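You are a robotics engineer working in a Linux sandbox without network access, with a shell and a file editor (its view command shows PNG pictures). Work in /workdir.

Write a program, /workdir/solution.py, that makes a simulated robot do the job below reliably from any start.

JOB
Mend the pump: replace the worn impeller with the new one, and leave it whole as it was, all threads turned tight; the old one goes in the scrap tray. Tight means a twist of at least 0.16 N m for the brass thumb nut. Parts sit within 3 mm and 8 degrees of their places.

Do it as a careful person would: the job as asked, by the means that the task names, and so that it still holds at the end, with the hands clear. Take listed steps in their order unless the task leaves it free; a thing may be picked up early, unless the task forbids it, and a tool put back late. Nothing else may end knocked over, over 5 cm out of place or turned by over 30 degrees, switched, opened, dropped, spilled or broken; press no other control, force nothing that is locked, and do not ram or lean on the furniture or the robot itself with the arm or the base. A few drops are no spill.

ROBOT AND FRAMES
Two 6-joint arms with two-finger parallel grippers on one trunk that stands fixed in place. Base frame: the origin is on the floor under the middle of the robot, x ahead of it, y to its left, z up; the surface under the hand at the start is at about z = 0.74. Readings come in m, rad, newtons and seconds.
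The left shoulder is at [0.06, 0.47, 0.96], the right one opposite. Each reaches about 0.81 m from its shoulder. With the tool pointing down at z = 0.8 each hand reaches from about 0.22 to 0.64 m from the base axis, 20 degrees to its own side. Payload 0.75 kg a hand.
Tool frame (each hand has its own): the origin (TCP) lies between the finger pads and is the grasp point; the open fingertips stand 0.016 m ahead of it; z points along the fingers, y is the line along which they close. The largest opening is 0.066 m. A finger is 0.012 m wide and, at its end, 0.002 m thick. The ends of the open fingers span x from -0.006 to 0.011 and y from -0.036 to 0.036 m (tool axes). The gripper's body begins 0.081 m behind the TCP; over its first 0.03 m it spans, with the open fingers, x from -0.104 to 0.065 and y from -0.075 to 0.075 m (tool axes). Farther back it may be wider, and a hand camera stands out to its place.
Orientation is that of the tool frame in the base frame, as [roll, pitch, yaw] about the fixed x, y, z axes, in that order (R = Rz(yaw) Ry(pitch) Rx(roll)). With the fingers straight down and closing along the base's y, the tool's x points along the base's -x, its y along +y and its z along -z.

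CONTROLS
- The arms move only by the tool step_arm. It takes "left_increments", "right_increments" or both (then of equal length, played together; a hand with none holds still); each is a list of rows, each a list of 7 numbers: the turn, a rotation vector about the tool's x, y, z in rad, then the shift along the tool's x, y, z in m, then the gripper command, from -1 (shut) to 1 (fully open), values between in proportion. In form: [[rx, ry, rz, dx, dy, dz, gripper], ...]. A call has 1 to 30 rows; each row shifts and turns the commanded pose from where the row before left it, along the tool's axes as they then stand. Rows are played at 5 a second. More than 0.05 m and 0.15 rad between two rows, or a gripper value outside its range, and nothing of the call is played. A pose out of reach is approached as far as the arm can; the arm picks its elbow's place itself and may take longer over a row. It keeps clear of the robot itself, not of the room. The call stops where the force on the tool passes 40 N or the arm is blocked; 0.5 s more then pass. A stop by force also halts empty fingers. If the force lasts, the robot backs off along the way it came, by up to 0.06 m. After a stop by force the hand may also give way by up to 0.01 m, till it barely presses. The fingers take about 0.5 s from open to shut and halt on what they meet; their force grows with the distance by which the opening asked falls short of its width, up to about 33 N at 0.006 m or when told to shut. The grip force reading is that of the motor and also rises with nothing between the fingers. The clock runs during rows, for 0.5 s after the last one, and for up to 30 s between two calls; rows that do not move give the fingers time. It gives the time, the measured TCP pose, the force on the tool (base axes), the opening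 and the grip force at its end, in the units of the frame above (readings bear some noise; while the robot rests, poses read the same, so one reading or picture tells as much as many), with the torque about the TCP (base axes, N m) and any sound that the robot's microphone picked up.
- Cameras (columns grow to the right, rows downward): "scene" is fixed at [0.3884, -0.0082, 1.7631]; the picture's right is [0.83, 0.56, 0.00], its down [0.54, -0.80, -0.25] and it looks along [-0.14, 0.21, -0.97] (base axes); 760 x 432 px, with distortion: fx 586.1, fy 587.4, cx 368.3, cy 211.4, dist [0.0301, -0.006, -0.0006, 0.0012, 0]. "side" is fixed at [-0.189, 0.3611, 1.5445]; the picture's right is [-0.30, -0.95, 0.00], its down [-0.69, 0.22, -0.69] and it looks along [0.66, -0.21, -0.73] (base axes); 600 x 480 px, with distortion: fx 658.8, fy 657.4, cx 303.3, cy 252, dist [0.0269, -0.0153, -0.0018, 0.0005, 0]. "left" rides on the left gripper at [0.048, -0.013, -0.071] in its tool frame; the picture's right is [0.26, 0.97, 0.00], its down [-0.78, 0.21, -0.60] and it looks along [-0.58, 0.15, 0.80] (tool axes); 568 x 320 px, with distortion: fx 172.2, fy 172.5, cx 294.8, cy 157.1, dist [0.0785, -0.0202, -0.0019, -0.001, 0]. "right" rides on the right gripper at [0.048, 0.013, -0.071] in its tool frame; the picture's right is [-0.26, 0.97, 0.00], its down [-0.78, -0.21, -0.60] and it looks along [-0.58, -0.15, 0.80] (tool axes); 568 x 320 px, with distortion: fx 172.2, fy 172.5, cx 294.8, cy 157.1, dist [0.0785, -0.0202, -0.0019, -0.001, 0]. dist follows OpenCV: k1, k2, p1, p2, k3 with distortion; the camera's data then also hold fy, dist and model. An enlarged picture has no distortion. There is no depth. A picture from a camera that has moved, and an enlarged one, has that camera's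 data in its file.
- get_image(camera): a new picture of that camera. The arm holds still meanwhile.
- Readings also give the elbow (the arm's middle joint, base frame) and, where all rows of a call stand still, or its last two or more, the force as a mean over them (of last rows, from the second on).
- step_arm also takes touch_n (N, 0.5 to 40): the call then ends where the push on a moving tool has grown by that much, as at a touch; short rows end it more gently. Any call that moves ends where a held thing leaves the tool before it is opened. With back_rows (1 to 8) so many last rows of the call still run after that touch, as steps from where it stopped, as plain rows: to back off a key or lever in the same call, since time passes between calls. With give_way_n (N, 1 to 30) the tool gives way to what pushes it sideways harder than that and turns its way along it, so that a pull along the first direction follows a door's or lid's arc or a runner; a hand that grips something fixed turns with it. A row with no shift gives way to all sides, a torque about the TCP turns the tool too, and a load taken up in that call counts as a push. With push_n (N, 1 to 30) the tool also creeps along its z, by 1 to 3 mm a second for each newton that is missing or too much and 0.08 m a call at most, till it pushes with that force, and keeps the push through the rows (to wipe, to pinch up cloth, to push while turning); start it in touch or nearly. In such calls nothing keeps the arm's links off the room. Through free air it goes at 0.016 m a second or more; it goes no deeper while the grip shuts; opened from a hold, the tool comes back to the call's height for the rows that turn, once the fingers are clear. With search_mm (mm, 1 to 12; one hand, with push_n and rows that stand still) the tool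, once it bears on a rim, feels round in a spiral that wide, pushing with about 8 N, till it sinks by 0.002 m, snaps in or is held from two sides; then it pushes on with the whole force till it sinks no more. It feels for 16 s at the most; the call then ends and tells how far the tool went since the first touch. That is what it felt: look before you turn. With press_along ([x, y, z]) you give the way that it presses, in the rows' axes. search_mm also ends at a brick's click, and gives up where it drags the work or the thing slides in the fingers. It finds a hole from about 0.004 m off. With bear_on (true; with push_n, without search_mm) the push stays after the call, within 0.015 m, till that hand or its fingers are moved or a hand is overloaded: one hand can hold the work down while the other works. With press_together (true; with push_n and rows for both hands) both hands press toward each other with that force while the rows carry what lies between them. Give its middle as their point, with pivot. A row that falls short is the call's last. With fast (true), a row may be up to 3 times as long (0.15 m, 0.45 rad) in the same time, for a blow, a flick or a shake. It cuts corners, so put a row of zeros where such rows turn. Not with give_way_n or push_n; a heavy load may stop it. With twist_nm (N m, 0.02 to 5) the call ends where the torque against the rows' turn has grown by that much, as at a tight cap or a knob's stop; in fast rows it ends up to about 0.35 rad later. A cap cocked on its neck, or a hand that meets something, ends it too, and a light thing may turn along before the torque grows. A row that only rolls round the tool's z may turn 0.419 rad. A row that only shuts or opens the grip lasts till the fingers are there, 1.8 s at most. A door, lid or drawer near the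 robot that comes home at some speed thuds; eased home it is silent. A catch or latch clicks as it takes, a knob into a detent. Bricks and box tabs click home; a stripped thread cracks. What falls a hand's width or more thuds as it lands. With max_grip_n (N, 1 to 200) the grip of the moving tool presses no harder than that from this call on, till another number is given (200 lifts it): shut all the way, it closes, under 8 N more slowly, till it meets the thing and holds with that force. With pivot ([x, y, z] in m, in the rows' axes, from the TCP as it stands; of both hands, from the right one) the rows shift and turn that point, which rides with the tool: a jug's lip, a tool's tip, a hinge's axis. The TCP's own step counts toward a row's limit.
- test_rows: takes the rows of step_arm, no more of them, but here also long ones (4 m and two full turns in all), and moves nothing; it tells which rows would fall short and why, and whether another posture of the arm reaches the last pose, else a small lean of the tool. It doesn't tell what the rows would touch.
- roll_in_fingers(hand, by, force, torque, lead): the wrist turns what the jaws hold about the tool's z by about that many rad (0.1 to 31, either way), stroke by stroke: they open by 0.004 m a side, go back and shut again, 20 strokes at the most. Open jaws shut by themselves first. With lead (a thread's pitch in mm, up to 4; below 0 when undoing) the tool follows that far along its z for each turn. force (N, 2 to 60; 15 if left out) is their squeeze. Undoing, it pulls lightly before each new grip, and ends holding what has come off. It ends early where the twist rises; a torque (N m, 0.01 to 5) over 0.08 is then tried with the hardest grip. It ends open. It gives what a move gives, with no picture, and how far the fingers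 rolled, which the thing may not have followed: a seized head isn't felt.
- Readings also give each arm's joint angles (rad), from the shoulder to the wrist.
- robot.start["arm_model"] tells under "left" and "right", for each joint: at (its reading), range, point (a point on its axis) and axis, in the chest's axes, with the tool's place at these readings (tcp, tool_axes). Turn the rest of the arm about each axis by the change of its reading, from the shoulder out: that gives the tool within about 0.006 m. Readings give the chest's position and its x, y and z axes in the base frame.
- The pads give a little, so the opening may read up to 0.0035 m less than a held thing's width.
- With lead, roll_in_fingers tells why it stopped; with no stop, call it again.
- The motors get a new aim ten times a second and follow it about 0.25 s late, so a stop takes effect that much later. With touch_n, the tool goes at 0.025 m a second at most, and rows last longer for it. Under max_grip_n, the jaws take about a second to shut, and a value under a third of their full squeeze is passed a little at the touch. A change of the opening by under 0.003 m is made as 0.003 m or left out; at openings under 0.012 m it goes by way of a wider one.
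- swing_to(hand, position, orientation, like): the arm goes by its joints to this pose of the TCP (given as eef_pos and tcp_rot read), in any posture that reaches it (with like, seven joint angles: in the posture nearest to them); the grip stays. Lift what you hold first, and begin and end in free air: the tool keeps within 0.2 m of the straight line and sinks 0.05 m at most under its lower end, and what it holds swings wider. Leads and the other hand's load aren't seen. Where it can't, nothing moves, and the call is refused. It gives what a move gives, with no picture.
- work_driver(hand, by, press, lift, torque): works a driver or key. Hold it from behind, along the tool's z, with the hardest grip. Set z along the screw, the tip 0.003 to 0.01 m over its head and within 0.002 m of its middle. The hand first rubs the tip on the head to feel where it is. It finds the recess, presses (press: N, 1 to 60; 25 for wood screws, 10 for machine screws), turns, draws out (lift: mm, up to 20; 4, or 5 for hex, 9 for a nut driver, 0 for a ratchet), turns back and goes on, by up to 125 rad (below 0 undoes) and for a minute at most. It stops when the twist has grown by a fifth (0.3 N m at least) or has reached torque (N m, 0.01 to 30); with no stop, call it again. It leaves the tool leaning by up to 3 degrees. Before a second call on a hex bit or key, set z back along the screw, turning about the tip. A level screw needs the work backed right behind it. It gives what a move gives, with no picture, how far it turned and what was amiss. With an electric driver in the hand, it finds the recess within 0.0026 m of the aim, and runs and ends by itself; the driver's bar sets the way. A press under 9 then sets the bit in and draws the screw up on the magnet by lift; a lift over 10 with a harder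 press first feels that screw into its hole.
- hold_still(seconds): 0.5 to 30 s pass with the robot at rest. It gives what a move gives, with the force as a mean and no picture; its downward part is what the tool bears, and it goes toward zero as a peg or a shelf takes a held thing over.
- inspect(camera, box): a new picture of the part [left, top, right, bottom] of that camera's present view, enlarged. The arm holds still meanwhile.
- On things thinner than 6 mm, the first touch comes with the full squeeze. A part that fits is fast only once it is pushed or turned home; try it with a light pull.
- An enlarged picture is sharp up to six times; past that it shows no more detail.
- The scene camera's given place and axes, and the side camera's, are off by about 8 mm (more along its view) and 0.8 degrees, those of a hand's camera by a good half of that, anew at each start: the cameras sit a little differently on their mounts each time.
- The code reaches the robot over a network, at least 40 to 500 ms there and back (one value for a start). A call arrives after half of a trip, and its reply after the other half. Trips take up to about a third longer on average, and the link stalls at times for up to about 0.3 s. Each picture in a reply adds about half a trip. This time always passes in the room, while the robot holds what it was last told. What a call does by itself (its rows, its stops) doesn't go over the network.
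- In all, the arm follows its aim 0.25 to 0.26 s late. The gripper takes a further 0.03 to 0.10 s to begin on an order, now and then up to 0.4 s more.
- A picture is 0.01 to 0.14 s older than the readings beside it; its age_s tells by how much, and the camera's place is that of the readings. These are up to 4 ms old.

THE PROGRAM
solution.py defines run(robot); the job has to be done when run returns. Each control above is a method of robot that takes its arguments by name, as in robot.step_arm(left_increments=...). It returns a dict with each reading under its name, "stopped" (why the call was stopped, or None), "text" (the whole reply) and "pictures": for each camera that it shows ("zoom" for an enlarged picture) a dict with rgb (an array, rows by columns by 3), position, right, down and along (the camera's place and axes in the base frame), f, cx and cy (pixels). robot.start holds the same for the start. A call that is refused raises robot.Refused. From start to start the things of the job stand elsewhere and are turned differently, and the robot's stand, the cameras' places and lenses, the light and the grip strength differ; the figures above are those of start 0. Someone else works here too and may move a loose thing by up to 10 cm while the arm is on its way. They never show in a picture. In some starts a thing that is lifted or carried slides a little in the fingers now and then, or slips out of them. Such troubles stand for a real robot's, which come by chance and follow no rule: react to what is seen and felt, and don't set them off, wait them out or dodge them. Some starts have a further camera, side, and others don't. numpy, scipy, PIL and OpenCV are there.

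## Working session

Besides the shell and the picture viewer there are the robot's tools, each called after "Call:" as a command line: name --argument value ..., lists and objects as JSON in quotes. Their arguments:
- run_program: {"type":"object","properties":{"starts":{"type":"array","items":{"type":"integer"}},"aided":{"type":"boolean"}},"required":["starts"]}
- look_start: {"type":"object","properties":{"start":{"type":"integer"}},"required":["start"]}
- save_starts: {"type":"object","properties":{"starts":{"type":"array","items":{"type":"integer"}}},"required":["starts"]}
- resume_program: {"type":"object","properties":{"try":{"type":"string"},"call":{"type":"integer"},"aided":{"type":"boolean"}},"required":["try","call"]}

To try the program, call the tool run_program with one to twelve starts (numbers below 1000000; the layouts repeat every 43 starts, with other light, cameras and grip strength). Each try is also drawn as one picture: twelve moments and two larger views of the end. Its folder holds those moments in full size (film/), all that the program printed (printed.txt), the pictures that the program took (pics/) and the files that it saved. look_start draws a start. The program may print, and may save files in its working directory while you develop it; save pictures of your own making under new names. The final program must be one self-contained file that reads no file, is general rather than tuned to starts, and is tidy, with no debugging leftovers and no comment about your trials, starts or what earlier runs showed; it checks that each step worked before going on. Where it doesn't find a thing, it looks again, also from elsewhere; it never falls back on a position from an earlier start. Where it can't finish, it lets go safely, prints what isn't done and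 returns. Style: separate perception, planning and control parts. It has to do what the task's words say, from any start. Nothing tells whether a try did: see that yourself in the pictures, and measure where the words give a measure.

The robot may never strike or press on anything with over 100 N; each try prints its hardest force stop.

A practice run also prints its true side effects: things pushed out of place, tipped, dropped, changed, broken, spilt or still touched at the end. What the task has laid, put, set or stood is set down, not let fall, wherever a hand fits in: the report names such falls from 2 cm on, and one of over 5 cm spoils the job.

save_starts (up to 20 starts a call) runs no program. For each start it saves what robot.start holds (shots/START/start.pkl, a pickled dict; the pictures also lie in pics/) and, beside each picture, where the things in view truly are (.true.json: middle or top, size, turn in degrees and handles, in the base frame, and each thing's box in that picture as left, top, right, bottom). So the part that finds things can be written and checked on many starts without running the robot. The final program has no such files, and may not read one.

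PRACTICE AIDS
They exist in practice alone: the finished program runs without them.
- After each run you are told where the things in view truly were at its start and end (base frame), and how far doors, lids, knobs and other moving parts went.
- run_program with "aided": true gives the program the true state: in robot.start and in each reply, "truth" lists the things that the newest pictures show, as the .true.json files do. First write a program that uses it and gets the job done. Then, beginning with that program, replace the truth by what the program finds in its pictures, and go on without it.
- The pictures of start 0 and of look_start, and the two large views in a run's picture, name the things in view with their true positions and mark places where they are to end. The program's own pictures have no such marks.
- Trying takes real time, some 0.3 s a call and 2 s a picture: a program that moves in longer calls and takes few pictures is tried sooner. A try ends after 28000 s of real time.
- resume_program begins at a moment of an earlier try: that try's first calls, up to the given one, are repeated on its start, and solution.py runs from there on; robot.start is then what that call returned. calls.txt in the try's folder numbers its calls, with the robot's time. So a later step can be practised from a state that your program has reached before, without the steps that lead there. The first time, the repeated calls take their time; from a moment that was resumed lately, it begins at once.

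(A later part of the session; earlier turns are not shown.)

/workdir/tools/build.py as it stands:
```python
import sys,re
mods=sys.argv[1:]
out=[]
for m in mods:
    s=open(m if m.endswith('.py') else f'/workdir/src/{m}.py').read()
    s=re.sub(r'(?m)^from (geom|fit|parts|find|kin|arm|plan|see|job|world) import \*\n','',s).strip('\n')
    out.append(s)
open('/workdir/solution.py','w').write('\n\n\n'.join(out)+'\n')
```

Call:
run_program --starts '[108,109,110,111,112,113,114,115,116,117,87,89]' --aided true

```text
start 108: the program ran to its end; ended at 6043 s after 2189 calls; force stops 0; side effects: pump nut1 is still touched; pump nut0 was dropped, not set down; pump nut1 was dropped, not set down; pump cover was dropped, not set down; picture: runs/034_start108/film.png
truly, at the start (base frame, m): new impeller middle [0.403, 0.233, 0.754], turned 115.0 degrees; black pump cover middle [0.424, 0.05, 0.872], turned -90.0 degrees; brass thumb nut middle [0.481, 0.05, 0.868], turned -90.0 degrees; brass thumb nut middle [0.407, 0.097, 0.868], turned -90.0 degrees; brass thumb nut middle [0.407, 0.003, 0.868], turned -90.0 degrees; worn impeller middle [0.429, 0.05, 0.861], turned -90.0 degrees; pump scrap top [0.439, -0.25, 0.744], turned -90.0 degrees; scrap tray middle [0.439, -0.25, 0.757], turned -90.0 degrees
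truly, at the end (base frame, m): new impeller middle [0.429, 0.049, 0.861], turned 90.0 degrees; black pump cover middle [0.424, 0.049, 0.872], turned -90.0 degrees; brass thumb nut middle [0.481, 0.05, 0.874], turned -48.0 degrees; brass thumb nut middle [0.036, 0.096, 0.156], turned -27.0 degrees; brass thumb nut middle [0.455, -0.084, 0.756], turned 157.0 degrees; worn impeller middle [0.439, -0.25, 0.758], turned -166.0 degrees; pump scrap top [0.439, -0.25, 0.744], turned -90.0 degrees; scrap tray middle [0.439, -0.25, 0.757], turned -90.0 degrees
Stopped, because the left nut is not to be found. Not done: screw on the left nut; screw on the right nut.
calls 2189 cpu 2076

start 109: the program ran to its end; ended at 3010 s after 1444 calls; force stops 0; side effects: none; picture: runs/034_start109/film.png
truly, at the start (base frame, m): new impeller middle [0.45, 0.107, 0.754], turned 21.0 degrees; black pump cover middle [0.374, -0.05, 0.872], turned -90.0 degrees; brass thumb nut middle [0.431, -0.05, 0.868], turned -90.0 degrees; brass thumb nut middle [0.357, -0.003, 0.868], turned -90.0 degrees; brass thumb nut middle [0.357, -0.097, 0.868], turned -90.0 degrees; worn impeller middle [0.379, -0.05, 0.861], turned -90.0 degrees; pump scrap top [0.389, -0.35, 0.744], turned -90.0 degrees; scrap tray middle [0.389, -0.35, 0.757], turned -90.0 degrees; spa pump leaflet middle [0.677, -0.094, 0.873], turned -77.0 degrees
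truly, at the end (base frame, m): new impeller middle [0.379, -0.05, 0.861], turned 0.0 degrees; black pump cover middle [0.375, -0.051, 0.872], turned -90.0 degrees; brass thumb nut middle [0.431, -0.05, 0.874], turned 146.0 degrees; brass thumb nut middle [0.357, -0.003, 0.874], turned 129.0 degrees; brass thumb nut middle [0.357, -0.097, 0.874], turned -141.0 degrees; worn impeller middle [0.392, -0.348, 0.758], turned -151.0 degrees; pump scrap top [0.389, -0.35, 0.744], turned -90.0 degrees; scrap tray middle [0.389, -0.35, 0.757], turned -90.0 degrees; spa pump leaflet middle [0.677, -0.094, 0.873], turned -77.0 degrees
The pump is mended, and the worn impeller lies in the scrap tray.
calls 1444 cpu 339

start 110: the program ran to its end; ended at 2750 s after 1223 calls; force stops 0; side effects: none; picture: runs/034_start110/film.png
truly, at the start (base frame, m): new impeller middle [0.498, 0.22, 0.754], turned 23.0 degrees; black pump cover middle [0.374, 0.15, 0.872], turned -90.0 degrees; brass thumb nut middle [0.431, 0.15, 0.868], turned -90.0 degrees; brass thumb nut middle [0.357, 0.197, 0.868], turned -90.0 degrees; brass thumb nut middle [0.357, 0.103, 0.868], turned -90.0 degrees; worn impeller middle [0.379, 0.15, 0.861], turned -90.0 degrees; pump scrap top [0.389, -0.15, 0.744], turned -90.0 degrees; scrap tray middle [0.389, -0.15, 0.757], turned -90.0 degrees
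truly, at the end (base frame, m): new impeller middle [0.379, 0.15, 0.861], turned -1.0 degrees; black pump cover middle [0.375, 0.149, 0.872], turned -90.0 degrees; brass thumb nut middle [0.431, 0.15, 0.874], turned -92.0 degrees; brass thumb nut middle [0.357, 0.197, 0.874], turned -67.0 degrees; brass thumb nut middle [0.357, 0.103, 0.874], turned -100.0 degrees; worn impeller middle [0.394, -0.146, 0.758], turned -165.0 degrees; pump scrap top [0.389, -0.15, 0.744], turned -90.0 degrees; scrap tray middle [0.389, -0.15, 0.757], turned -90.0 degrees; spa pump leaflet middle [0.698, 0.123, 0.873], turned -81.0 degrees
The pump is mended, and the worn impeller lies in the scrap tray.
calls 1223 cpu 372

start 111: the program ran to its end; ended at 3436 s after 1395 calls; force stops 0; side effects: none; picture: runs/034_start111/film.png
truly, at the start (base frame, m): new impeller middle [0.514, 0.254, 0.754], turned -50.0 degrees; black pump cover middle [0.374, 0.15, 0.872], turned -90.0 degrees; brass thumb nut middle [0.431, 0.15, 0.868], turned -90.0 degrees; brass thumb nut middle [0.357, 0.197, 0.868], turned -90.0 degrees; brass thumb nut middle [0.357, 0.103, 0.868], turned -90.0 degrees; worn impeller middle [0.379, 0.15, 0.861], turned -90.0 degrees; pump scrap top [0.389, -0.15, 0.744], turned -90.0 degrees; scrap tray middle [0.389, -0.15, 0.757], turned -90.0 degrees
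truly, at the end (base frame, m): new impeller middle [0.379, 0.15, 0.861], turned 179.0 degrees; black pump cover middle [0.374, 0.15, 0.872], turned -91.0 degrees; brass thumb nut middle [0.431, 0.15, 0.874], turned 159.0 degrees; brass thumb nut middle [0.357, 0.197, 0.874], turned -127.0 degrees; brass thumb nut middle [0.357, 0.103, 0.874], turned 28.0 degrees; worn impeller middle [0.39, -0.149, 0.758], turned -136.0 degrees; pump scrap top [0.389, -0.15, 0.744], turned -90.0 degrees; scrap tray middle [0.389, -0.15, 0.757], turned -90.0 degrees; spa pump leaflet middle [0.705, 0.084, 0.873], turned -98.0 degrees
The pump is mended, and the worn impeller lies in the scrap tray.
calls 1395 cpu 824

start 112: the program ran to its end; ended at 3009 s after 1472 calls; force stops 0; side effects: none; picture: runs/034_start112/film.png
truly, at the start (base frame, m): new impeller middle [0.594, 0.303, 0.754], turned 93.0 degrees; black pump cover middle [0.424, 0.05, 0.872], turned -90.0 degrees; brass thumb nut middle [0.481, 0.05, 0.868], turned -90.0 degrees; brass thumb nut middle [0.407, 0.097, 0.868], turned -90.0 degrees; brass thumb nut middle [0.407, 0.003, 0.868], turned -90.0 degrees; worn impeller middle [0.429, 0.05, 0.861], turned -90.0 degrees; pump scrap top [0.439, -0.25, 0.744], turned -90.0 degrees; scrap tray middle [0.439, -0.25, 0.757], turned -90.0 degrees
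truly, at the end (base frame, m): black pump cover middle [0.424, 0.051, 0.872], turned -90.0 degrees; brass thumb nut middle [0.481, 0.05, 0.874], turned 133.0 degrees; brass thumb nut middle [0.407, 0.097, 0.874], turned -94.0 degrees; brass thumb nut middle [0.407, 0.003, 0.874], turned 113.0 degrees; worn impeller middle [0.442, -0.249, 0.758], turned -106.0 degrees; pump scrap top [0.439, -0.25, 0.744], turned -90.0 degrees; spa pump leaflet middle [0.704, 0.029, 0.873], turned -93.0 degrees; scrap tray middle [0.439, -0.25, 0.757], turned -90.0 degrees
The pump is mended, and the worn impeller lies in the scrap tray.
calls 1472 cpu 457

start 113: the program ran to its end; ended at 5611 s after 2261 calls; force stops 0; side effects: none; picture: runs/034_start113/film.png
truly, at the start (base frame, m): new impeller middle [0.397, 0.152, 0.754], turned 154.0 degrees; black pump cover middle [0.424, 0.0, 0.872], turned -90.0 degrees; brass thumb nut middle [0.481, 0.0, 0.868], turned -90.0 degrees; brass thumb nut middle [0.407, 0.047, 0.868], turned -90.0 degrees; brass thumb nut middle [0.407, -0.047, 0.868], turned -90.0 degrees; worn impeller middle [0.429, 0.0, 0.861], turned -90.0 degrees; pump scrap top [0.439, -0.3, 0.744], turned -90.0 degrees; scrap tray middle [0.439, -0.3, 0.757], turned -90.0 degrees
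truly, at the end (base frame, m): new impeller middle [0.429, 0.0, 0.861], turned 90.0 degrees; black pump cover middle [0.424, 0.0, 0.872], turned -91.0 degrees; brass thumb nut middle [0.481, 0.0, 0.874], turned 98.0 degrees; brass thumb nut middle [0.407, 0.047, 0.874], turned 157.0 degrees; brass thumb nut middle [0.407, -0.047, 0.874], turned -118.0 degrees; worn impeller middle [0.44, -0.299, 0.758], turned 179.0 degrees; pump scrap top [0.439, -0.3, 0.744], turned -90.0 degrees; scrap tray middle [0.439, -0.3, 0.757], turned -90.0 degrees; spa pump leaflet middle [0.739, 0.025, 0.873], turned -85.0 degrees
The pump is mended, and the worn impeller lies in the scrap tray.
calls 2261 cpu 1860

start 114: the program ran to its end; ended at 3105 s after 1438 calls; force stops 0; side effects: none; picture: runs/034_start114/film.png
truly, at the start (base frame, m): new impeller middle [0.245, 0.108, 0.754], turned -31.0 degrees; black pump cover middle [0.374, 0.1, 0.872], turned -90.0 degrees; brass thumb nut middle [0.431, 0.1, 0.868], turned -90.0 degrees; brass thumb nut middle [0.357, 0.147, 0.868], turned -90.0 degrees; brass thumb nut middle [0.357, 0.053, 0.868], turned -90.0 degrees; worn impeller middle [0.379, 0.1, 0.861], turned -90.0 degrees; pump scrap top [0.389, -0.2, 0.744], turned -90.0 degrees; scrap tray middle [0.389, -0.2, 0.757], turned -90.0 degrees; spa pump leaflet middle [0.645, 0.177, 0.873], turned -108.0 degrees
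truly, at the end (base frame, m): new impeller middle [0.379, 0.1, 0.861], turned 180.0 degrees; black pump cover middle [0.375, 0.1, 0.872], turned -91.0 degrees; brass thumb nut middle [0.431, 0.1, 0.874], turned 8.0 degrees; brass thumb nut middle [0.357, 0.147, 0.874], turned 83.0 degrees; brass thumb nut middle [0.357, 0.053, 0.874], turned -98.0 degrees; worn impeller middle [0.392, -0.198, 0.758], turned -136.0 degrees; pump scrap top [0.389, -0.2, 0.744], turned -90.0 degrees; scrap tray middle [0.389, -0.2, 0.757], turned -90.0 degrees; spa pump leaflet middle [0.645, 0.177, 0.873], turned -108.0 degrees
The pump is mended, and the worn impeller lies in the scrap tray.
calls 1438 cpu 724

start 115: the program ran to its end; ended at 2757 s after 1133 calls; force stops 0; side effects: pump worn was dropped, not set down; picture: runs/034_start115/film.png
truly, at the start (base frame, m): new impeller middle [0.261, -0.04, 0.754], turned -145.0 degrees; black pump cover middle [0.374, -0.05, 0.872], turned -90.0 degrees; brass thumb nut middle [0.431, -0.05, 0.868], turned -90.0 degrees; brass thumb nut middle [0.357, -0.003, 0.868], turned -90.0 degrees; brass thumb nut middle [0.357, -0.097, 0.868], turned -90.0 degrees; worn impeller middle [0.379, -0.05, 0.861], turned -90.0 degrees; pump scrap top [0.389, -0.35, 0.744], turned -90.0 degrees; scrap tray middle [0.389, -0.35, 0.757], turned -90.0 degrees
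truly, at the end (base frame, m): new impeller middle [0.261, -0.04, 0.754], turned -145.0 degrees; black pump cover middle [0.352, 0.164, 0.768], turned -105.0 degrees; brass thumb nut middle [0.372, -0.183, 0.756], turned -37.0 degrees; brass thumb nut middle [0.442, -0.237, 0.756], turned -34.0 degrees; brass thumb nut middle [0.291, -0.199, 0.756], turned -173.0 degrees; worn impeller middle [0.541, -0.599, 0.757], turned -137.0 degrees; pump scrap top [0.389, -0.35, 0.744], turned -90.0 degrees; scrap tray middle [0.389, -0.35, 0.757], turned -90.0 degrees
Stopped, because the worn impeller is not to be found. Not done: lay the worn impeller in the tray; look at the shaft; fit the new impeller; fit the cover; screw on the far nut; screw on the left nut; screw on the right nut.
calls 1133 cpu 488

start 116: the program ran to its end; ended at 3920 s after 1711 calls; force stops 0; side effects: none; picture: runs/034_start116/film.png
truly, at the start (base frame, m): new impeller middle [0.406, 0.308, 0.754], turned -52.0 degrees; black pump cover middle [0.374, 0.1, 0.872], turned -90.0 degrees; brass thumb nut middle [0.431, 0.1, 0.868], turned -90.0 degrees; brass thumb nut middle [0.357, 0.147, 0.868], turned -90.0 degrees; brass thumb nut middle [0.357, 0.053, 0.868], turned -90.0 degrees; worn impeller middle [0.379, 0.1, 0.861], turned -90.0 degrees; pump scrap top [0.389, -0.2, 0.744], turned -90.0 degrees; scrap tray middle [0.389, -0.2, 0.757], turned -90.0 degrees
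truly, at the end (base frame, m): new impeller middle [0.379, 0.1, 0.861], turned 89.0 degrees; black pump cover middle [0.375, 0.1, 0.872], turned -90.0 degrees; brass thumb nut middle [0.431, 0.1, 0.874], turned -158.0 degrees; brass thumb nut middle [0.357, 0.147, 0.874], turned -36.0 degrees; brass thumb nut middle [0.357, 0.053, 0.874], turned -110.0 degrees; worn impeller middle [0.392, -0.198, 0.758], turned -46.0 degrees; pump scrap top [0.389, -0.2, 0.744], turned -90.0 degrees; scrap tray middle [0.389, -0.2, 0.757], turned -90.0 degrees; spa pump leaflet middle [0.693, 0.097, 0.873], turned -93.0 degrees
The pump is mended, and the worn impeller lies in the scrap tray.
calls 1711 cpu 688

start 117: the program ran to its end; ended at 2783 s after 1201 calls; force stops 0; side effects: pump worn on the floor; pump worn was dropped, not set down; picture: runs/034_start117/film.png
truly, at the start (base frame, m): new impeller middle [0.529, 0.446, 0.754], turned 41.0 degrees; black pump cover middle [0.474, 0.15, 0.872], turned -90.0 degrees; brass thumb nut middle [0.531, 0.15, 0.868], turned -90.0 degrees; brass thumb nut middle [0.457, 0.197, 0.868], turned -90.0 degrees; brass thumb nut middle [0.457, 0.103, 0.868], turned -90.0 degrees; worn impeller middle [0.479, 0.15, 0.861], turned -90.0 degrees; pump scrap top [0.489, -0.15, 0.744], turned -90.0 degrees; scrap tray middle [0.489, -0.15, 0.757], turned -90.0 degrees
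truly, at the end (base frame, m): new impeller middle [0.529, 0.446, 0.754], turned 41.0 degrees; black pump cover middle [0.371, 0.361, 0.768], turned -60.0 degrees; brass thumb nut middle [0.583, -0.03, 0.75], turned -19.0 degrees; brass thumb nut middle [0.329, 0.107, 0.756], turned 173.0 degrees; brass thumb nut middle [0.329, 0.204, 0.756], turned -101.0 degrees; pump scrap top [0.489, -0.15, 0.744], turned -90.0 degrees
Stopped, because the worn impeller is not to be found. Not done: lay the worn impeller in the tray; look at the shaft; fit the new impeller; fit the cover; screw on the far nut; screw on the left nut; screw on the right nut.
calls 1201 cpu 781

start 87: the program ran to its end; ended at 4066 s after 1533 calls; force stops 0; side effects: none; picture: runs/034_start87/film.png
truly, at the start (base frame, m): new impeller middle [0.533, 0.181, 0.754], turned 74.0 degrees; black pump cover middle [0.374, 0.15, 0.872], turned -90.0 degrees; brass thumb nut middle [0.431, 0.15, 0.868], turned -90.0 degrees; brass thumb nut middle [0.357, 0.197, 0.868], turned -90.0 degrees; brass thumb nut middle [0.357, 0.103, 0.868], turned -90.0 degrees; worn impeller middle [0.379, 0.15, 0.861], turned -90.0 degrees; pump scrap top [0.389, -0.15, 0.744], turned -90.0 degrees; scrap tray middle [0.389, -0.15, 0.757], turned -90.0 degrees
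truly, at the end (base frame, m): new impeller middle [0.379, 0.15, 0.861], turned -1.0 degrees; black pump cover middle [0.375, 0.149, 0.872], turned -90.0 degrees; brass thumb nut middle [0.431, 0.15, 0.874], turned -136.0 degrees; brass thumb nut middle [0.357, 0.197, 0.874], turned -155.0 degrees; brass thumb nut middle [0.357, 0.102, 0.874], turned -159.0 degrees; worn impeller middle [0.392, -0.15, 0.758], turned -136.0 degrees; pump scrap top [0.389, -0.155, 0.744], turned -88.0 degrees; scrap tray middle [0.389, -0.155, 0.757], turned -88.0 degrees; spa pump leaflet middle [0.711, 0.103, 0.873], turned -88.0 degrees
The pump is mended, and the worn impeller lies in the scrap tray.
calls 1533 cpu 918

start 89: the program ran to its end; ended at 2838 s after 1385 calls; force stops 0; side effects: none; picture: runs/034_start89/film.png
truly, at the start (base frame, m): new impeller middle [0.592, 0.138, 0.754], turned 136.0 degrees; black pump cover middle [0.374, -0.05, 0.872], turned -90.0 degrees; brass thumb nut middle [0.431, -0.05, 0.868], turned -90.0 degrees; brass thumb nut middle [0.357, -0.003, 0.868], turned -90.0 degrees; brass thumb nut middle [0.357, -0.097, 0.868], turned -90.0 degrees; worn impeller middle [0.379, -0.05, 0.861], turned -90.0 degrees; pump scrap top [0.389, -0.35, 0.744], turned -90.0 degrees; scrap tray middle [0.389, -0.35, 0.757], turned -90.0 degrees
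truly, at the end (base frame, m): new impeller middle [0.379, -0.05, 0.861], turned 90.0 degrees; black pump cover middle [0.375, -0.051, 0.872], turned -90.0 degrees; brass thumb nut middle [0.431, -0.05, 0.874], turned -172.0 degrees; brass thumb nut middle [0.357, -0.003, 0.874], turned 142.0 degrees; brass thumb nut middle [0.357, -0.097, 0.874], turned -50.0 degrees; worn impeller middle [0.39, -0.349, 0.758], turned -121.0 degrees; pump scrap top [0.389, -0.35, 0.744], turned -90.0 degrees; scrap tray middle [0.389, -0.35, 0.757], turned -90.0 degrees; spa pump leaflet middle [0.695, -0.164, 0.873], turned -101.0 degrees
The pump is mended, and the worn impeller lies in the scrap tray.
calls 1385 cpu 337
```

```bash
cd /workdir && ls && wc -l src/*.py && cat tools/mk.sh
```

```text
old
pics
runs
shots
solution.py
src
start0
tmp
tools
   180 src/arm.py
    77 src/find.py
   269 src/fit.py
   121 src/geom.py
   557 src/job.py
   120 src/kin.py
   170 src/parts.py
   324 src/plan.py
   182 src/see.py
   179 src/world.py
  2179 total
#!/bin/sh
cd /workdir; python tools/build.py geom fit parts find world see kin plan arm job "$@" && python -c "
import solution"; rm -f log.txt
```

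```bash
cd /workdir && cat src/job.py
```

```text
from arm import *

# ---------------------------------------------------------------------------
# Control: getting about. One arm works while the other one waits.
# ---------------------------------------------------------------------------

HOVER = 45 * MM


class Pilot:
    def __init__(self, planner):
        self.planner, self.arms = planner, list(planner.arms)
        self.active = self.bound_for = None

    def clear_the_view(self):
        """Take both hands from where they start, high over the table, to where they wait."""
        for arm in self.arms:
            arm.go(sweep(arm.joints, arm.chain.inverse(stowed(arm))))

    def travel(self, arm, goal, room=20 * MM):
        if self.active not in (None, arm):
            self.stow()
        self.active, self.bound_for = arm, goal
        path = self.planner.route(arm, goal, room) or self.planner.route(arm, goal, room / 2)
        if path is None:
            raise Mishap("there is no clear way")
        arm.go(path)

    def hover(self, arm, tool):
        self.travel(arm, backed_off(tool, HOVER))

    def stow(self):
        if self.active is not None:
            self.travel(self.active, stowed(self.active))
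            self.active = None

    def viewpoints(self, target, distances, count, room=25 * MM, arms=None):
        """Take the hands, one after the other, to places from which they see the target; yields the arm at each."""
        for arm in sorted(arms or self.planner.arms, key=lambda arm: arm is not self.active):
            for tool in self.planner.outlooks(arm, target, distances, count, room):
                try:
                    self.travel(arm, tool, room)
                except Mishap:
                    self.back_off()
                    continue
                if arm.load is None and arm.asked_opening < FULL_OPENING:
                    arm.open(FULL_OPENING)
                yield arm

    def back_off(self):
        """After a mishap: note where it was, free the fingers unless they carry something, and draw straight up."""
        arm = self.active
        if arm is None:
            return
        arm.setbacks.append(arm.calibration.joints(self.bound_for))
        arm.relax()
        if arm.load is not None and not arm.grips():
            arm.load.missing = arm.load.dropped = True
        if arm.load is None or arm.load.missing:
            arm.let_go()
        rise = min(30 * MM, ceiling(arm, arm.pose) - arm.pose[2, 3])
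        arm.follow(arm.calibration.line(arm.pose, raised(arm.pose, rise), 0.008), free=False)


# ---------------------------------------------------------------------------
# Control: looking, to get to know the scene and the arms and to find things
# ---------------------------------------------------------------------------


class Scout:
    def __init__(self, pilot, cameras):
        self.pilot, self.cameras = pilot, cameras
        self.planner, self.world = pilot.planner, pilot.planner.world

    def survey(self):
        world = self.world
        self.pilot.clear_the_view()
        self.survey_pump()
        for thing, camera in itertools.product((world.leaflet, world.tray, world.new), self.cameras):
            if thing.pose is None:
                fit = seek(camera, world, thing, world.table[:3, 3], 0.5)
                thing.pose = fit and levelled(fit.pose)
        maps = [map_table(camera.look(), world.table[:3, 3]) for camera in self.cameras]
        world.cells, world.room = maps[0][0], np.max([room for _, room in maps], axis=0)

    def survey_pump(self):
        """Find the pump, and put right the given places of the fixed cameras by it."""
        anchored = []
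        for camera in self.cameras * 2:
            seen = None if camera in anchored else find_pump(camera, self.world, 0.06 if anchored else 0.42)
            if seen is not None:
                if not anchored:
                    self.world.place_pump(seen[:2, 3], yaw_of(seen))
                camera.correction = self.world.pump @ inverse(seen) @ camera.correction
                anchored.append(camera)
        if not anchored:
            raise Mishap("the pump is not to be seen")
        self.cameras = anchored

    def calibrate_arms(self):
        calibrated = [arm for arm in self.pilot.arms if any(self.calibrate(arm) for _ in range(2))]
        if not calibrated:
            raise Mishap("neither hand's camera sees the pump")
        self.planner.arms = calibrated
        for thing in (self.world.tray, self.world.new):
            thing.missing = thing.pose is None

    def calibrate(self, arm):
        """Find the camera's place on the hand from the fingers, then the arm's errors from views of the pump."""
        pump = self.world.pump[:3, 3]
        self.find_mount(arm)
        afar = self.pilot.viewpoints(pump, (0.17, 0.2, 0.24), 3, 45 * MM, [arm])
        if not any(self.sight_pump(arm, 45 * MM) for _ in afar):
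            return False
        for _ in self.pilot.viewpoints(pump, (0.12, 0.15, 0.19), 6, 30 * MM, [arm]):
            self.sight_pump(arm, 25 * MM)
        return len(arm.calibration.sightings) > 3

    @staticmethod
    def find_mount(arm):
        views, openings = [], []
        for opening in mm(20, 44, 66):
            arm.open(opening)
            views.append(arm.look(apply(arm.pose, mm((0, -52, 15), (0, 52, 15), (15, 0, -15), (-10, 0, 20)))))
            openings.append(arm.opening)
        mount = fit_mount(views, openings, arm.read_mount)
        if mount is not None:
            arm.calibration.set_mount(mount)

    def sight_pump(self, arm, reach):
        pump = self.world.pump
        view = arm.look(ball(pump[:3, 3] + UP * 0.01, 0.06 + reach))
        fit = fit_near(view, self.world.landmark(), [pump], [8 * MM] * 3 + [4 * DEG] * 3, reach, SPACE)
        if fit is None or fit.support < SURE_SUPPORT:
            return False
        arm.calibration.add_sighting(view.joints, pump, inverse(view.pose) @ fit.pose, fit.information)
        return True

    def look_at_shaft(self):
        for arm in self.pilot.viewpoints(self.world.pump[:3, 3], (0.09, 0.13), 2):
            shaft = measure_shaft(arm, self.world)
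            if shaft is not None:
                self.world.shaft = shaft
                return
        raise Mishap("the bare shaft is not to be seen")

    def locate(self, arm, thing, reach=0.0, turn=0.0):
        """Measure a thing anew with the hand's camera."""
        fit = measure(arm, self.world, thing, thing.pose, reach, turn)
        if fit is None:
            thing.missing = True
            raise Mishap(f"the {thing.name} is not where it was")
        thing.pose = thing.aligned(levelled(fit.pose), thing.pose)

    def find(self, thing):
        for fit in filter(None, self.glances(thing)):
            fit = self.second_look(thing, levelled(fit.pose)) if isinstance(thing, Part) else fit
            if fit:
                thing.pose, thing.missing = levelled(fit.pose), False
                return
        raise Impasse(f"the {thing.name} is not to be found")

    def glances(self, thing):
        """Look for a thing on its peg, then round its last place, on the pump, and farther off: a fit or None each."""
        world, pump = self.world, self.world.pump[:3, 3]
        last = np.r_[(world.table if thing.pose is None else thing.pose)[:2, 3], TABLE_LEVEL]
        near, far = [(last, 0.15)], [(last + polar(0.25, heading), 0.15) for heading in YAWS[::4]]
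        if isinstance(thing, Part) and length(last[:2] - pump[:2]) < 0.2:
            near.append((pump, 0.07))
        if world.on_pump(thing.pose):
            guess = pose_of(apply(world.pump, thing.seat[:3, 3]) + UP * 9 * MM, rot_z(yaw_of(thing.pose)))
            for arm in self.pilot.viewpoints(thing.middle(guess), (0.07, 0.1, 0.13), 1):
                yield best([measure(arm, world, thing, guess, 13 * MM, 10 * DEG, PLUMB)], SURE_SUPPORT)
        for places, views in ((near, 2), (far, 1)):
            for (place, reach), camera in itertools.product(places, self.cameras):
                self.pilot.stow()
                yield seek(camera, world, thing, place, reach)
            for place, reach in places:
                for arm in self.pilot.viewpoints(place, (0.16, 0.2, 0.24), views):
                    yield seek(arm, world, thing, place, reach)

    def second_look(self, part, pose):
        """The fit of a part that seemed to be at this pose, from near by; None if it was a likeness by chance."""
        believed, part.pose = part.pose, pose
        fits = (measure(arm, self.world, part, pose, 15 * MM, np.pi, SPACE)
                for arm in self.pilot.viewpoints(part.middle(pose), (0.1, 0.13, 0.17), 2))
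        fit = next((fit for fit in fits if fit and fit.merit > SURE_SUPPORT), None)
        part.pose = believed
        return fit


# ---------------------------------------------------------------------------
# Control: picking up and putting down
# ---------------------------------------------------------------------------

CONTACT_FORCE = 13.0


class Carrier:
    def __init__(self, scout):
        self.scout, self.pilot, self.planner, self.world = scout, scout.pilot, scout.planner, scout.world

    def bring(self, part, park=False):
        """Bring a part to its goal, by way of the table if need be; or just park it on the table."""
        for _ in range(8):
            if self.planner.is_parked(part) if park else self.planner.is_home(part):
                return
            carry = self.planner.carry(part, park) if tilt_of(part.pose) < part.tipping_tilt else None
            carry = carry or self.planner.righting(part)
            if carry is None:
                part.missing, part.dropped = True, False
                raise Mishap(f"the {part.name} is out of reach")
            if self.pick(part, carry):
                self.deliver(carry)
        raise Mishap(f"the {part.name} does not get to its place")

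    def pick(self, part, carry):
        """Grip a part and lift it; False if it doesn't stand as the plan took it to."""
        arm, believed = carry.arm, part.pose
        arm.make_ready(carry.width)
        self.pilot.hover(arm, part.pose @ carry.grasp)
        self.scout.locate(arm, part, 18 * MM, np.pi if stands(believed) else 15 * DEG)
        if not is_near(believed, part.pose, 8 * MM, 8 * DEG):
            return False
        self.come_down(arm, part, carry.grasp)
        self.grip(arm, part)
        arm.take(part, apply(carry.grasp, PADS[:3, 3]))
        start = arm.pose
        stopped = arm.follow(arm.calibration.line(start, raised(start, 12 * MM), 4 * MM), free=False)
        if stopped or not arm.grips() or arm.pose[2, 3] < start[2, 3] + 5 * MM:
            part.missing = True
            raise Mishap(f"the {part.name} did not come along")
        arm.move(raised(start, 35 * MM), 0.008, free=False)
        self.check_hold(arm)
        return True

    def come_down(self, arm, part, grasp):
        """From above a part, bring the open fingers round it."""
        for height, tolerance in ((18 * MM, 1.2 * MM), (0, 0.7 * MM)):
            tool = backed_off(part.pose @ grasp, height)
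            arm.move(tool, 0.02 if height else 0.005)
            if arm.upthrust > CONTACT_FORCE + 5:
                raise Mishap("the fingers met something")
            arm.settle(tool, tolerance, 1.5 * tolerance)
        self.scout.locate(arm, part)
        if not is_near(arm.pose, part.pose @ grasp, 1.5 * MM, np.pi):
            arm.settle(part.pose @ grasp, 0.7 * MM)

    @staticmethod
    def grip(arm, part):
        arm.shut()
        if not arm.grips():
            part.missing = True
            raise Mishap(f"the fingers missed the {part.name}")

    def check_hold(self, arm):
        hold = measure_hold(arm, self.world)
        if hold is not None:
            arm.hold = hold

    def deliver(self, carry):
        """Take the held part where the plan says; if the way it sits in the fingers rules that out, put it by."""
        arm, part, pose = carry.arm, carry.arm.load, None
        if carry.direct:
            goal, ways = self.planner.goal_of(part)
            pose = self.planner.landing(arm, [turned(goal, turn) for turn in YAWS[::len(YAWS) // ways]])
        elif carry.spot is not None:
            pose = self.planner.landing(arm, [turned(carry.spot, turn) for turn in YAWS[[0, 1, -1]]])
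        if pose is None:
            self.put_by(arm)
        elif not carry.direct:
            self.set_down(arm, pose)
        elif part is self.world.worn:
            self.lay_in_tray(arm, pose)
        else:
            self.slide_on(arm, pose)

    def put_by(self, arm):
        self.check_hold(arm)
        pose = self.planner.any_spot(arm)
        if pose is None:
            raise Mishap(f"there is no room for the {arm.load.name}")
        self.set_down(arm, pose)

    def lay_in_tray(self, arm, pose):
        self.pilot.travel(arm, raised(pose, 75 * MM) @ inverse(arm.hold))
        self.scout.locate(arm, self.world.tray, 18 * MM, 10 * DEG)
        goal, _ = self.planner.goal_of(arm.load)
        self.set_down(arm, pose_of(goal[:3, 3], pose[:3, :3]))

    def set_down(self, arm, pose):
        self.pilot.travel(arm, raised(pose, 30 * MM) @ inverse(arm.hold))
        self.check_hold(arm)
        tool = raised(pose, 7 * MM) @ inverse(arm.hold)
        arm.move(tool, 0.008)
        arm.settle(tool, 2 * MM, 2 * MM)
        if self.lower(arm, pose) > 5 * MM:
            raise Mishap("something is in the way")
        self.release(arm, arm.load)

    def slide_on(self, arm, pose):
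        """Line the held part up over its peg by the hand's camera, and slide it down."""
        world, part, pump = self.world, arm.load, self.world.pump
        seat = inverse(pump) @ pose
        above = raised(seat, part.peg_top + 3 * MM - seat[2, 3])
        self.pilot.travel(arm, raised(pump @ above, 22 * MM) @ inverse(arm.hold))
        self.check_hold(arm)
        arm.move(raised(pump @ above, 3 * MM) @ inverse(arm.hold), 0.008)
        for _ in range(3):
            for _ in range(3):
                arm.settle(pump @ above @ inverse(arm.hold), 0.4 * MM, 0.8 * MM)
                self.check_hold(arm)
                seen = measure_pump(arm, world)
                pump = pump if seen is None else seen
                miss = twist_between(pump @ above, arm.pose @ arm.hold)
                if length(miss[:2]) < 0.45 * MM and length(miss[3:]) < 1.2 * DEG:
                    break
            if self.lower(arm, pump @ seat) < 3 * MM:
                self.release(arm, part)
                return
            arm.move(raised(pump @ above, 1 * MM) @ inverse(arm.hold), 0.005, free=False)
        raise Mishap(f"the {part.name} does not slide on")

    @staticmethod
    def lower(arm, pose):
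        """Lower the held part until something bears it; how far above this pose it then is."""
        tool = pose @ inverse(arm.hold)
        for height in np.arange(arm.pose[2, 3] - tool[2, 3] - 2 * MM, -5 * MM, -2 * MM):
            arm.move(raised(tool, height), free=False)
            if arm.upthrust > CONTACT_FORCE:
                break
        return arm.pose[2, 3] - tool[2, 3]

    def release(self, arm, part):
        """Let go of a part where it is, draw back, and see how it stands."""
        arm.relax()
        arm.let_go()
        part.dropped = False
        arm.move(backed_off(arm.pose, 35 * MM), 0.008)
        self.scout.locate(arm, part, 6 * MM if stands(part.pose) else 18 * MM, 15 * DEG)


# ---------------------------------------------------------------------------
# Control: turning the nuts, in strokes round their axes
# ---------------------------------------------------------------------------

PITCH = 1.25 * MM
FLAT = 45 * DEG
SEATED_TWIST, TIGHT_TWIST, AMPLE_TWIST = 0.15, 0.28, 0.38
LOOK_EVERY = 10.0


class Turner:
    def __init__(self, carrier):
        self.carrier, self.scout, self.pilot = carrier, carrier.scout, carrier.pilot
        self.planner, self.world = carrier.planner, carrier.world

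    def rise_of(self, nut):
        return (inverse(self.world.pump @ nut.seat) @ nut.pose)[2, 3]

    def reach(self, nut, way):
        """Bring the open fingers round a nut, at the start of a stroke that turns it this way."""
        stroke = self.planner.stroke(nut)
        if stroke is None:
            raise Impasse(f"the {nut.name} is out of reach")
        nut.pose = pose_of(nut.pose[:3, 3])
        grasp = grasp_of(nut, stroke.lean, stroke.low if way > 0 else stroke.high)
        stroke.arm.make_ready(nut.grip_width)
        self.pilot.hover(stroke.arm, nut.pose @ grasp)
        self.scout.locate(stroke.arm, nut, 6 * MM)
        self.carrier.come_down(stroke.arm, nut, grasp)
        return stroke

    @staticmethod
    def swing_open(stroke, nut, heading, to):
        """Let go of the nut and swing the open fingers to another heading."""
        arm = stroke.arm
        arm.relax()
        arm.let_go()
        arm.go(arm.arc(nut.pose @ grasp_of(nut, stroke.lean, heading), nut.pose[:3, 3], to - heading))
        arm.settle(nut.pose @ grasp_of(nut, stroke.lean, to), 0.9 * MM, 1.2 * MM)

    def feel_flats(self, stroke, nut, way):
        """Grip a nut at three headings; the openings tell at which one near the stroke's start its flats lie."""
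        start = heading = stroke.low if way > 0 else stroke.high
        turns, widths = np.arange(3) * FLAT / 3, []
        for turn in turns:
            if turn:
                self.swing_open(stroke, nut, heading, start + way * turn)
            self.carrier.grip(stroke.arm, nut)
            heading = start + way * turn
            widths.append(stroke.arm.opening)
        flats = start + way * ((np.angle(-np.dot(widths, np.exp(8j * turns))) / 8 + 0.1) % FLAT - 0.1)
        self.swing_open(stroke, nut, heading, flats)
        return flats

    def unscrew(self, nut):
        """Undo a nut till it should rest loose on its stud; at least by a turn and a half."""
        stroke = self.reach(nut, 1)
        arm, begin = stroke.arm, self.feel_flats(stroke, nut, 1)
        nut.turns_on_stud, unseen = max(nut.turns_on_stud, 1.5), 0.0
        while True:
            self.carrier.grip(arm, nut)
            angle = stroke.high - begin
            rise = np.clip(LOOSE_RISE - self.rise_of(nut), 0, PITCH * angle / (2 * np.pi))
            arm.go(arm.arc(arm.pose, nut.pose[:3, 3], angle, rise), free=False)
            nut.pose, begin, unseen = raised(nut.pose, rise), stroke.low, unseen + angle
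            nut.turns_on_stud -= angle / (2 * np.pi)
            if nut.turns_on_stud <= 0:
                break
            self.swing_open(stroke, nut, stroke.high, stroke.low)
            if unseen > LOOK_EVERY:
                self.scout.locate(arm, nut)
                unseen = 0.0
        self.carrier.release(arm, nut)

    def run_down(self, nut):
        """Turn a nut down its stud till it resists."""
        stroke = self.reach(nut, -1)
        arm, angle = stroke.arm, stroke.high - stroke.low
        turned_by = unseen = 0.0
        while turned_by < 9 * 2 * np.pi:
            self.carrier.grip(arm, nut)
            start, sink = arm.pose, np.clip(self.rise_of(nut), 0, PITCH * angle / (2 * np.pi))
            stopped = arm.follow(arm.arc(start, nut.pose[:3, 3], -angle, -sink), False, twist_nm=SEATED_TWIST)
            gone = (yaw_of(start @ inverse(arm.pose)) + 0.2) % (2 * np.pi) - 0.2 if stopped else angle
            nut.pose = raised(nut.pose, -sink * gone / angle)
            if (stopped or arm.twist > 1.5 * SEATED_TWIST) and self.rise_of(nut) < 2 * MM:
                self.carrier.release(arm, nut)
                return
            self.swing_open(stroke, nut, stroke.high - gone, stroke.high)
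            turned_by, unseen = turned_by + max(gone, FLAT), unseen + gone
            if stopped or unseen > LOOK_EVERY:
                self.scout.locate(arm, nut)
                unseen = 0.0
        raise Mishap(f"the {nut.name} does not run down")

    def tighten(self, nut):
        """Turn a nut on by its flats, in small steps; True once its twist is high enough."""
        stroke = self.reach(nut, -1)
        arm, begin, most = stroke.arm, self.feel_flats(stroke, nut, -1), 0.0
        for _ in range(3):
            self.carrier.grip(arm, nut)
            start, lead, narrowest, before = arm.pose, arm.aim - arm.joints, arm.opening, 0.0
            for heading in np.arange(begin - 0.04, stroke.low - 0.15, -0.04)[:24]:
                arm.play([arm.arc(start, nut.pose[:3, 3], heading - begin)[-1] + lead] * 3)
                most = max(most, (before + arm.twist) / 2 / np.cos(stroke.lean))
                before, narrowest = arm.twist, min(narrowest, arm.opening)
                if most > AMPLE_TWIST or arm.opening > narrowest + 0.7 * MM:
                    break
            if most > TIGHT_TWIST:
                break
            begin = stroke.high + 0.1 - (stroke.high + 0.1 - heading) % FLAT
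            self.swing_open(stroke, nut, heading, begin)
        self.carrier.release(arm, nut)
        return most > TIGHT_TWIST and self.rise_of(nut) < 2 * MM


# ---------------------------------------------------------------------------
# Control: the job. Each step can be taken up again from whatever state a mishap leaves.
# ---------------------------------------------------------------------------

ATTEMPTS = 9


class Job:
    def __init__(self, robot):
        self.robot, self.world = robot, World()
        self.planner = Planner(self.world, [Arm(robot, side) for side in ("left", "right")])
        self.pilot = Pilot(self.planner)
        cameras = [FixedCamera(robot, name) for name in ("scene", "side") if name in robot.start["pictures"]]
        self.scout = Scout(self.pilot, cameras)
        self.carrier = Carrier(self.scout)
        self.turner = Turner(self.carrier)

    def steps(self):
        world, bring = self.world, self.carrier.bring
        return [
            ("look over the table", self.scout.survey),
            ("calibrate the arms", self.scout.calibrate_arms),
            ("choose a place for the cover", self.planner.keep_room_for_cover),
            *[(f"take off the {nut.name}", partial(self.take_off, nut)) for nut in world.nuts],
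            ("take off the cover", partial(bring, world.cover, park=True)),
            ("lay the worn impeller in the tray", partial(bring, world.worn)),
            ("look at the shaft", self.scout.look_at_shaft),
            ("fit the new impeller", partial(bring, world.new)),
            ("fit the cover", partial(bring, world.cover)),
            *[(f"screw on the {nut.name}", partial(self.screw_on, nut)) for nut in world.nuts],
            *[(f"{what} the {nut.name}", partial(self.make_tight, nut))
              for what in ("tighten", "retighten") for nut in world.nuts],
            ("check the tray", self.check_tray),
            ("take the hands clear", self.pilot.stow),
        ]

    def take_off(self, nut):
        if self.world.on_peg(nut):
            self.turner.unscrew(nut)
        self.carrier.bring(nut, park=True)

    def screw_on(self, nut):
        self.carrier.bring(nut)
        self.turner.run_down(nut)

    def make_tight(self, nut):
        if not (self.planner.is_home(nut) and self.turner.tighten(nut)):
            self.screw_on(nut)
            if not self.turner.tighten(nut):
                raise Mishap(f"the {nut.name} does not get tight")

    def check_tray(self):
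        for thing in (self.world.tray, self.world.worn):
            self.scout.find(thing)
        self.carrier.bring(self.world.worn)

    def empty_hands(self):
        for arm in self.pilot.arms:
            if arm.load is not None:
                self.carrier.put_by(arm)

    def insist(self, step):
        """Do a step. After a mishap back off, find what has gone missing, empty the hands and try again."""
        for arm in self.pilot.arms:
            arm.setbacks.clear()
        for _ in range(ATTEMPTS):
            try:
                for thing in self.world.things:
                    if thing.missing:
                        self.scout.find(thing)
                self.empty_hands()
                step()
                return
            except (Mishap, self.robot.Refused) as mishap:
                reason = str(mishap)
                self.pilot.back_off()
        raise Impasse(reason)

    def withdraw(self):
        """Put down whatever is held, and take the hands clear."""
        for action in (self.pilot.back_off, self.empty_hands, self.pilot.back_off, self.pilot.stow):
            with suppress(Mishap, self.robot.Refused):
                action()

    def do(self):
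        steps = self.steps()
        while steps:
            try:
                self.insist(steps[0][1])
            except Impasse as impasse:
                self.withdraw()
                print(f"Stopped, because {impasse}. Not done: {'; '.join(name for name, _ in steps)}.")
                return
            steps.pop(0)
        print("The pump is mended, and the worn impeller lies in the scrap tray.")


def run(robot):
    Job(robot).do()
```

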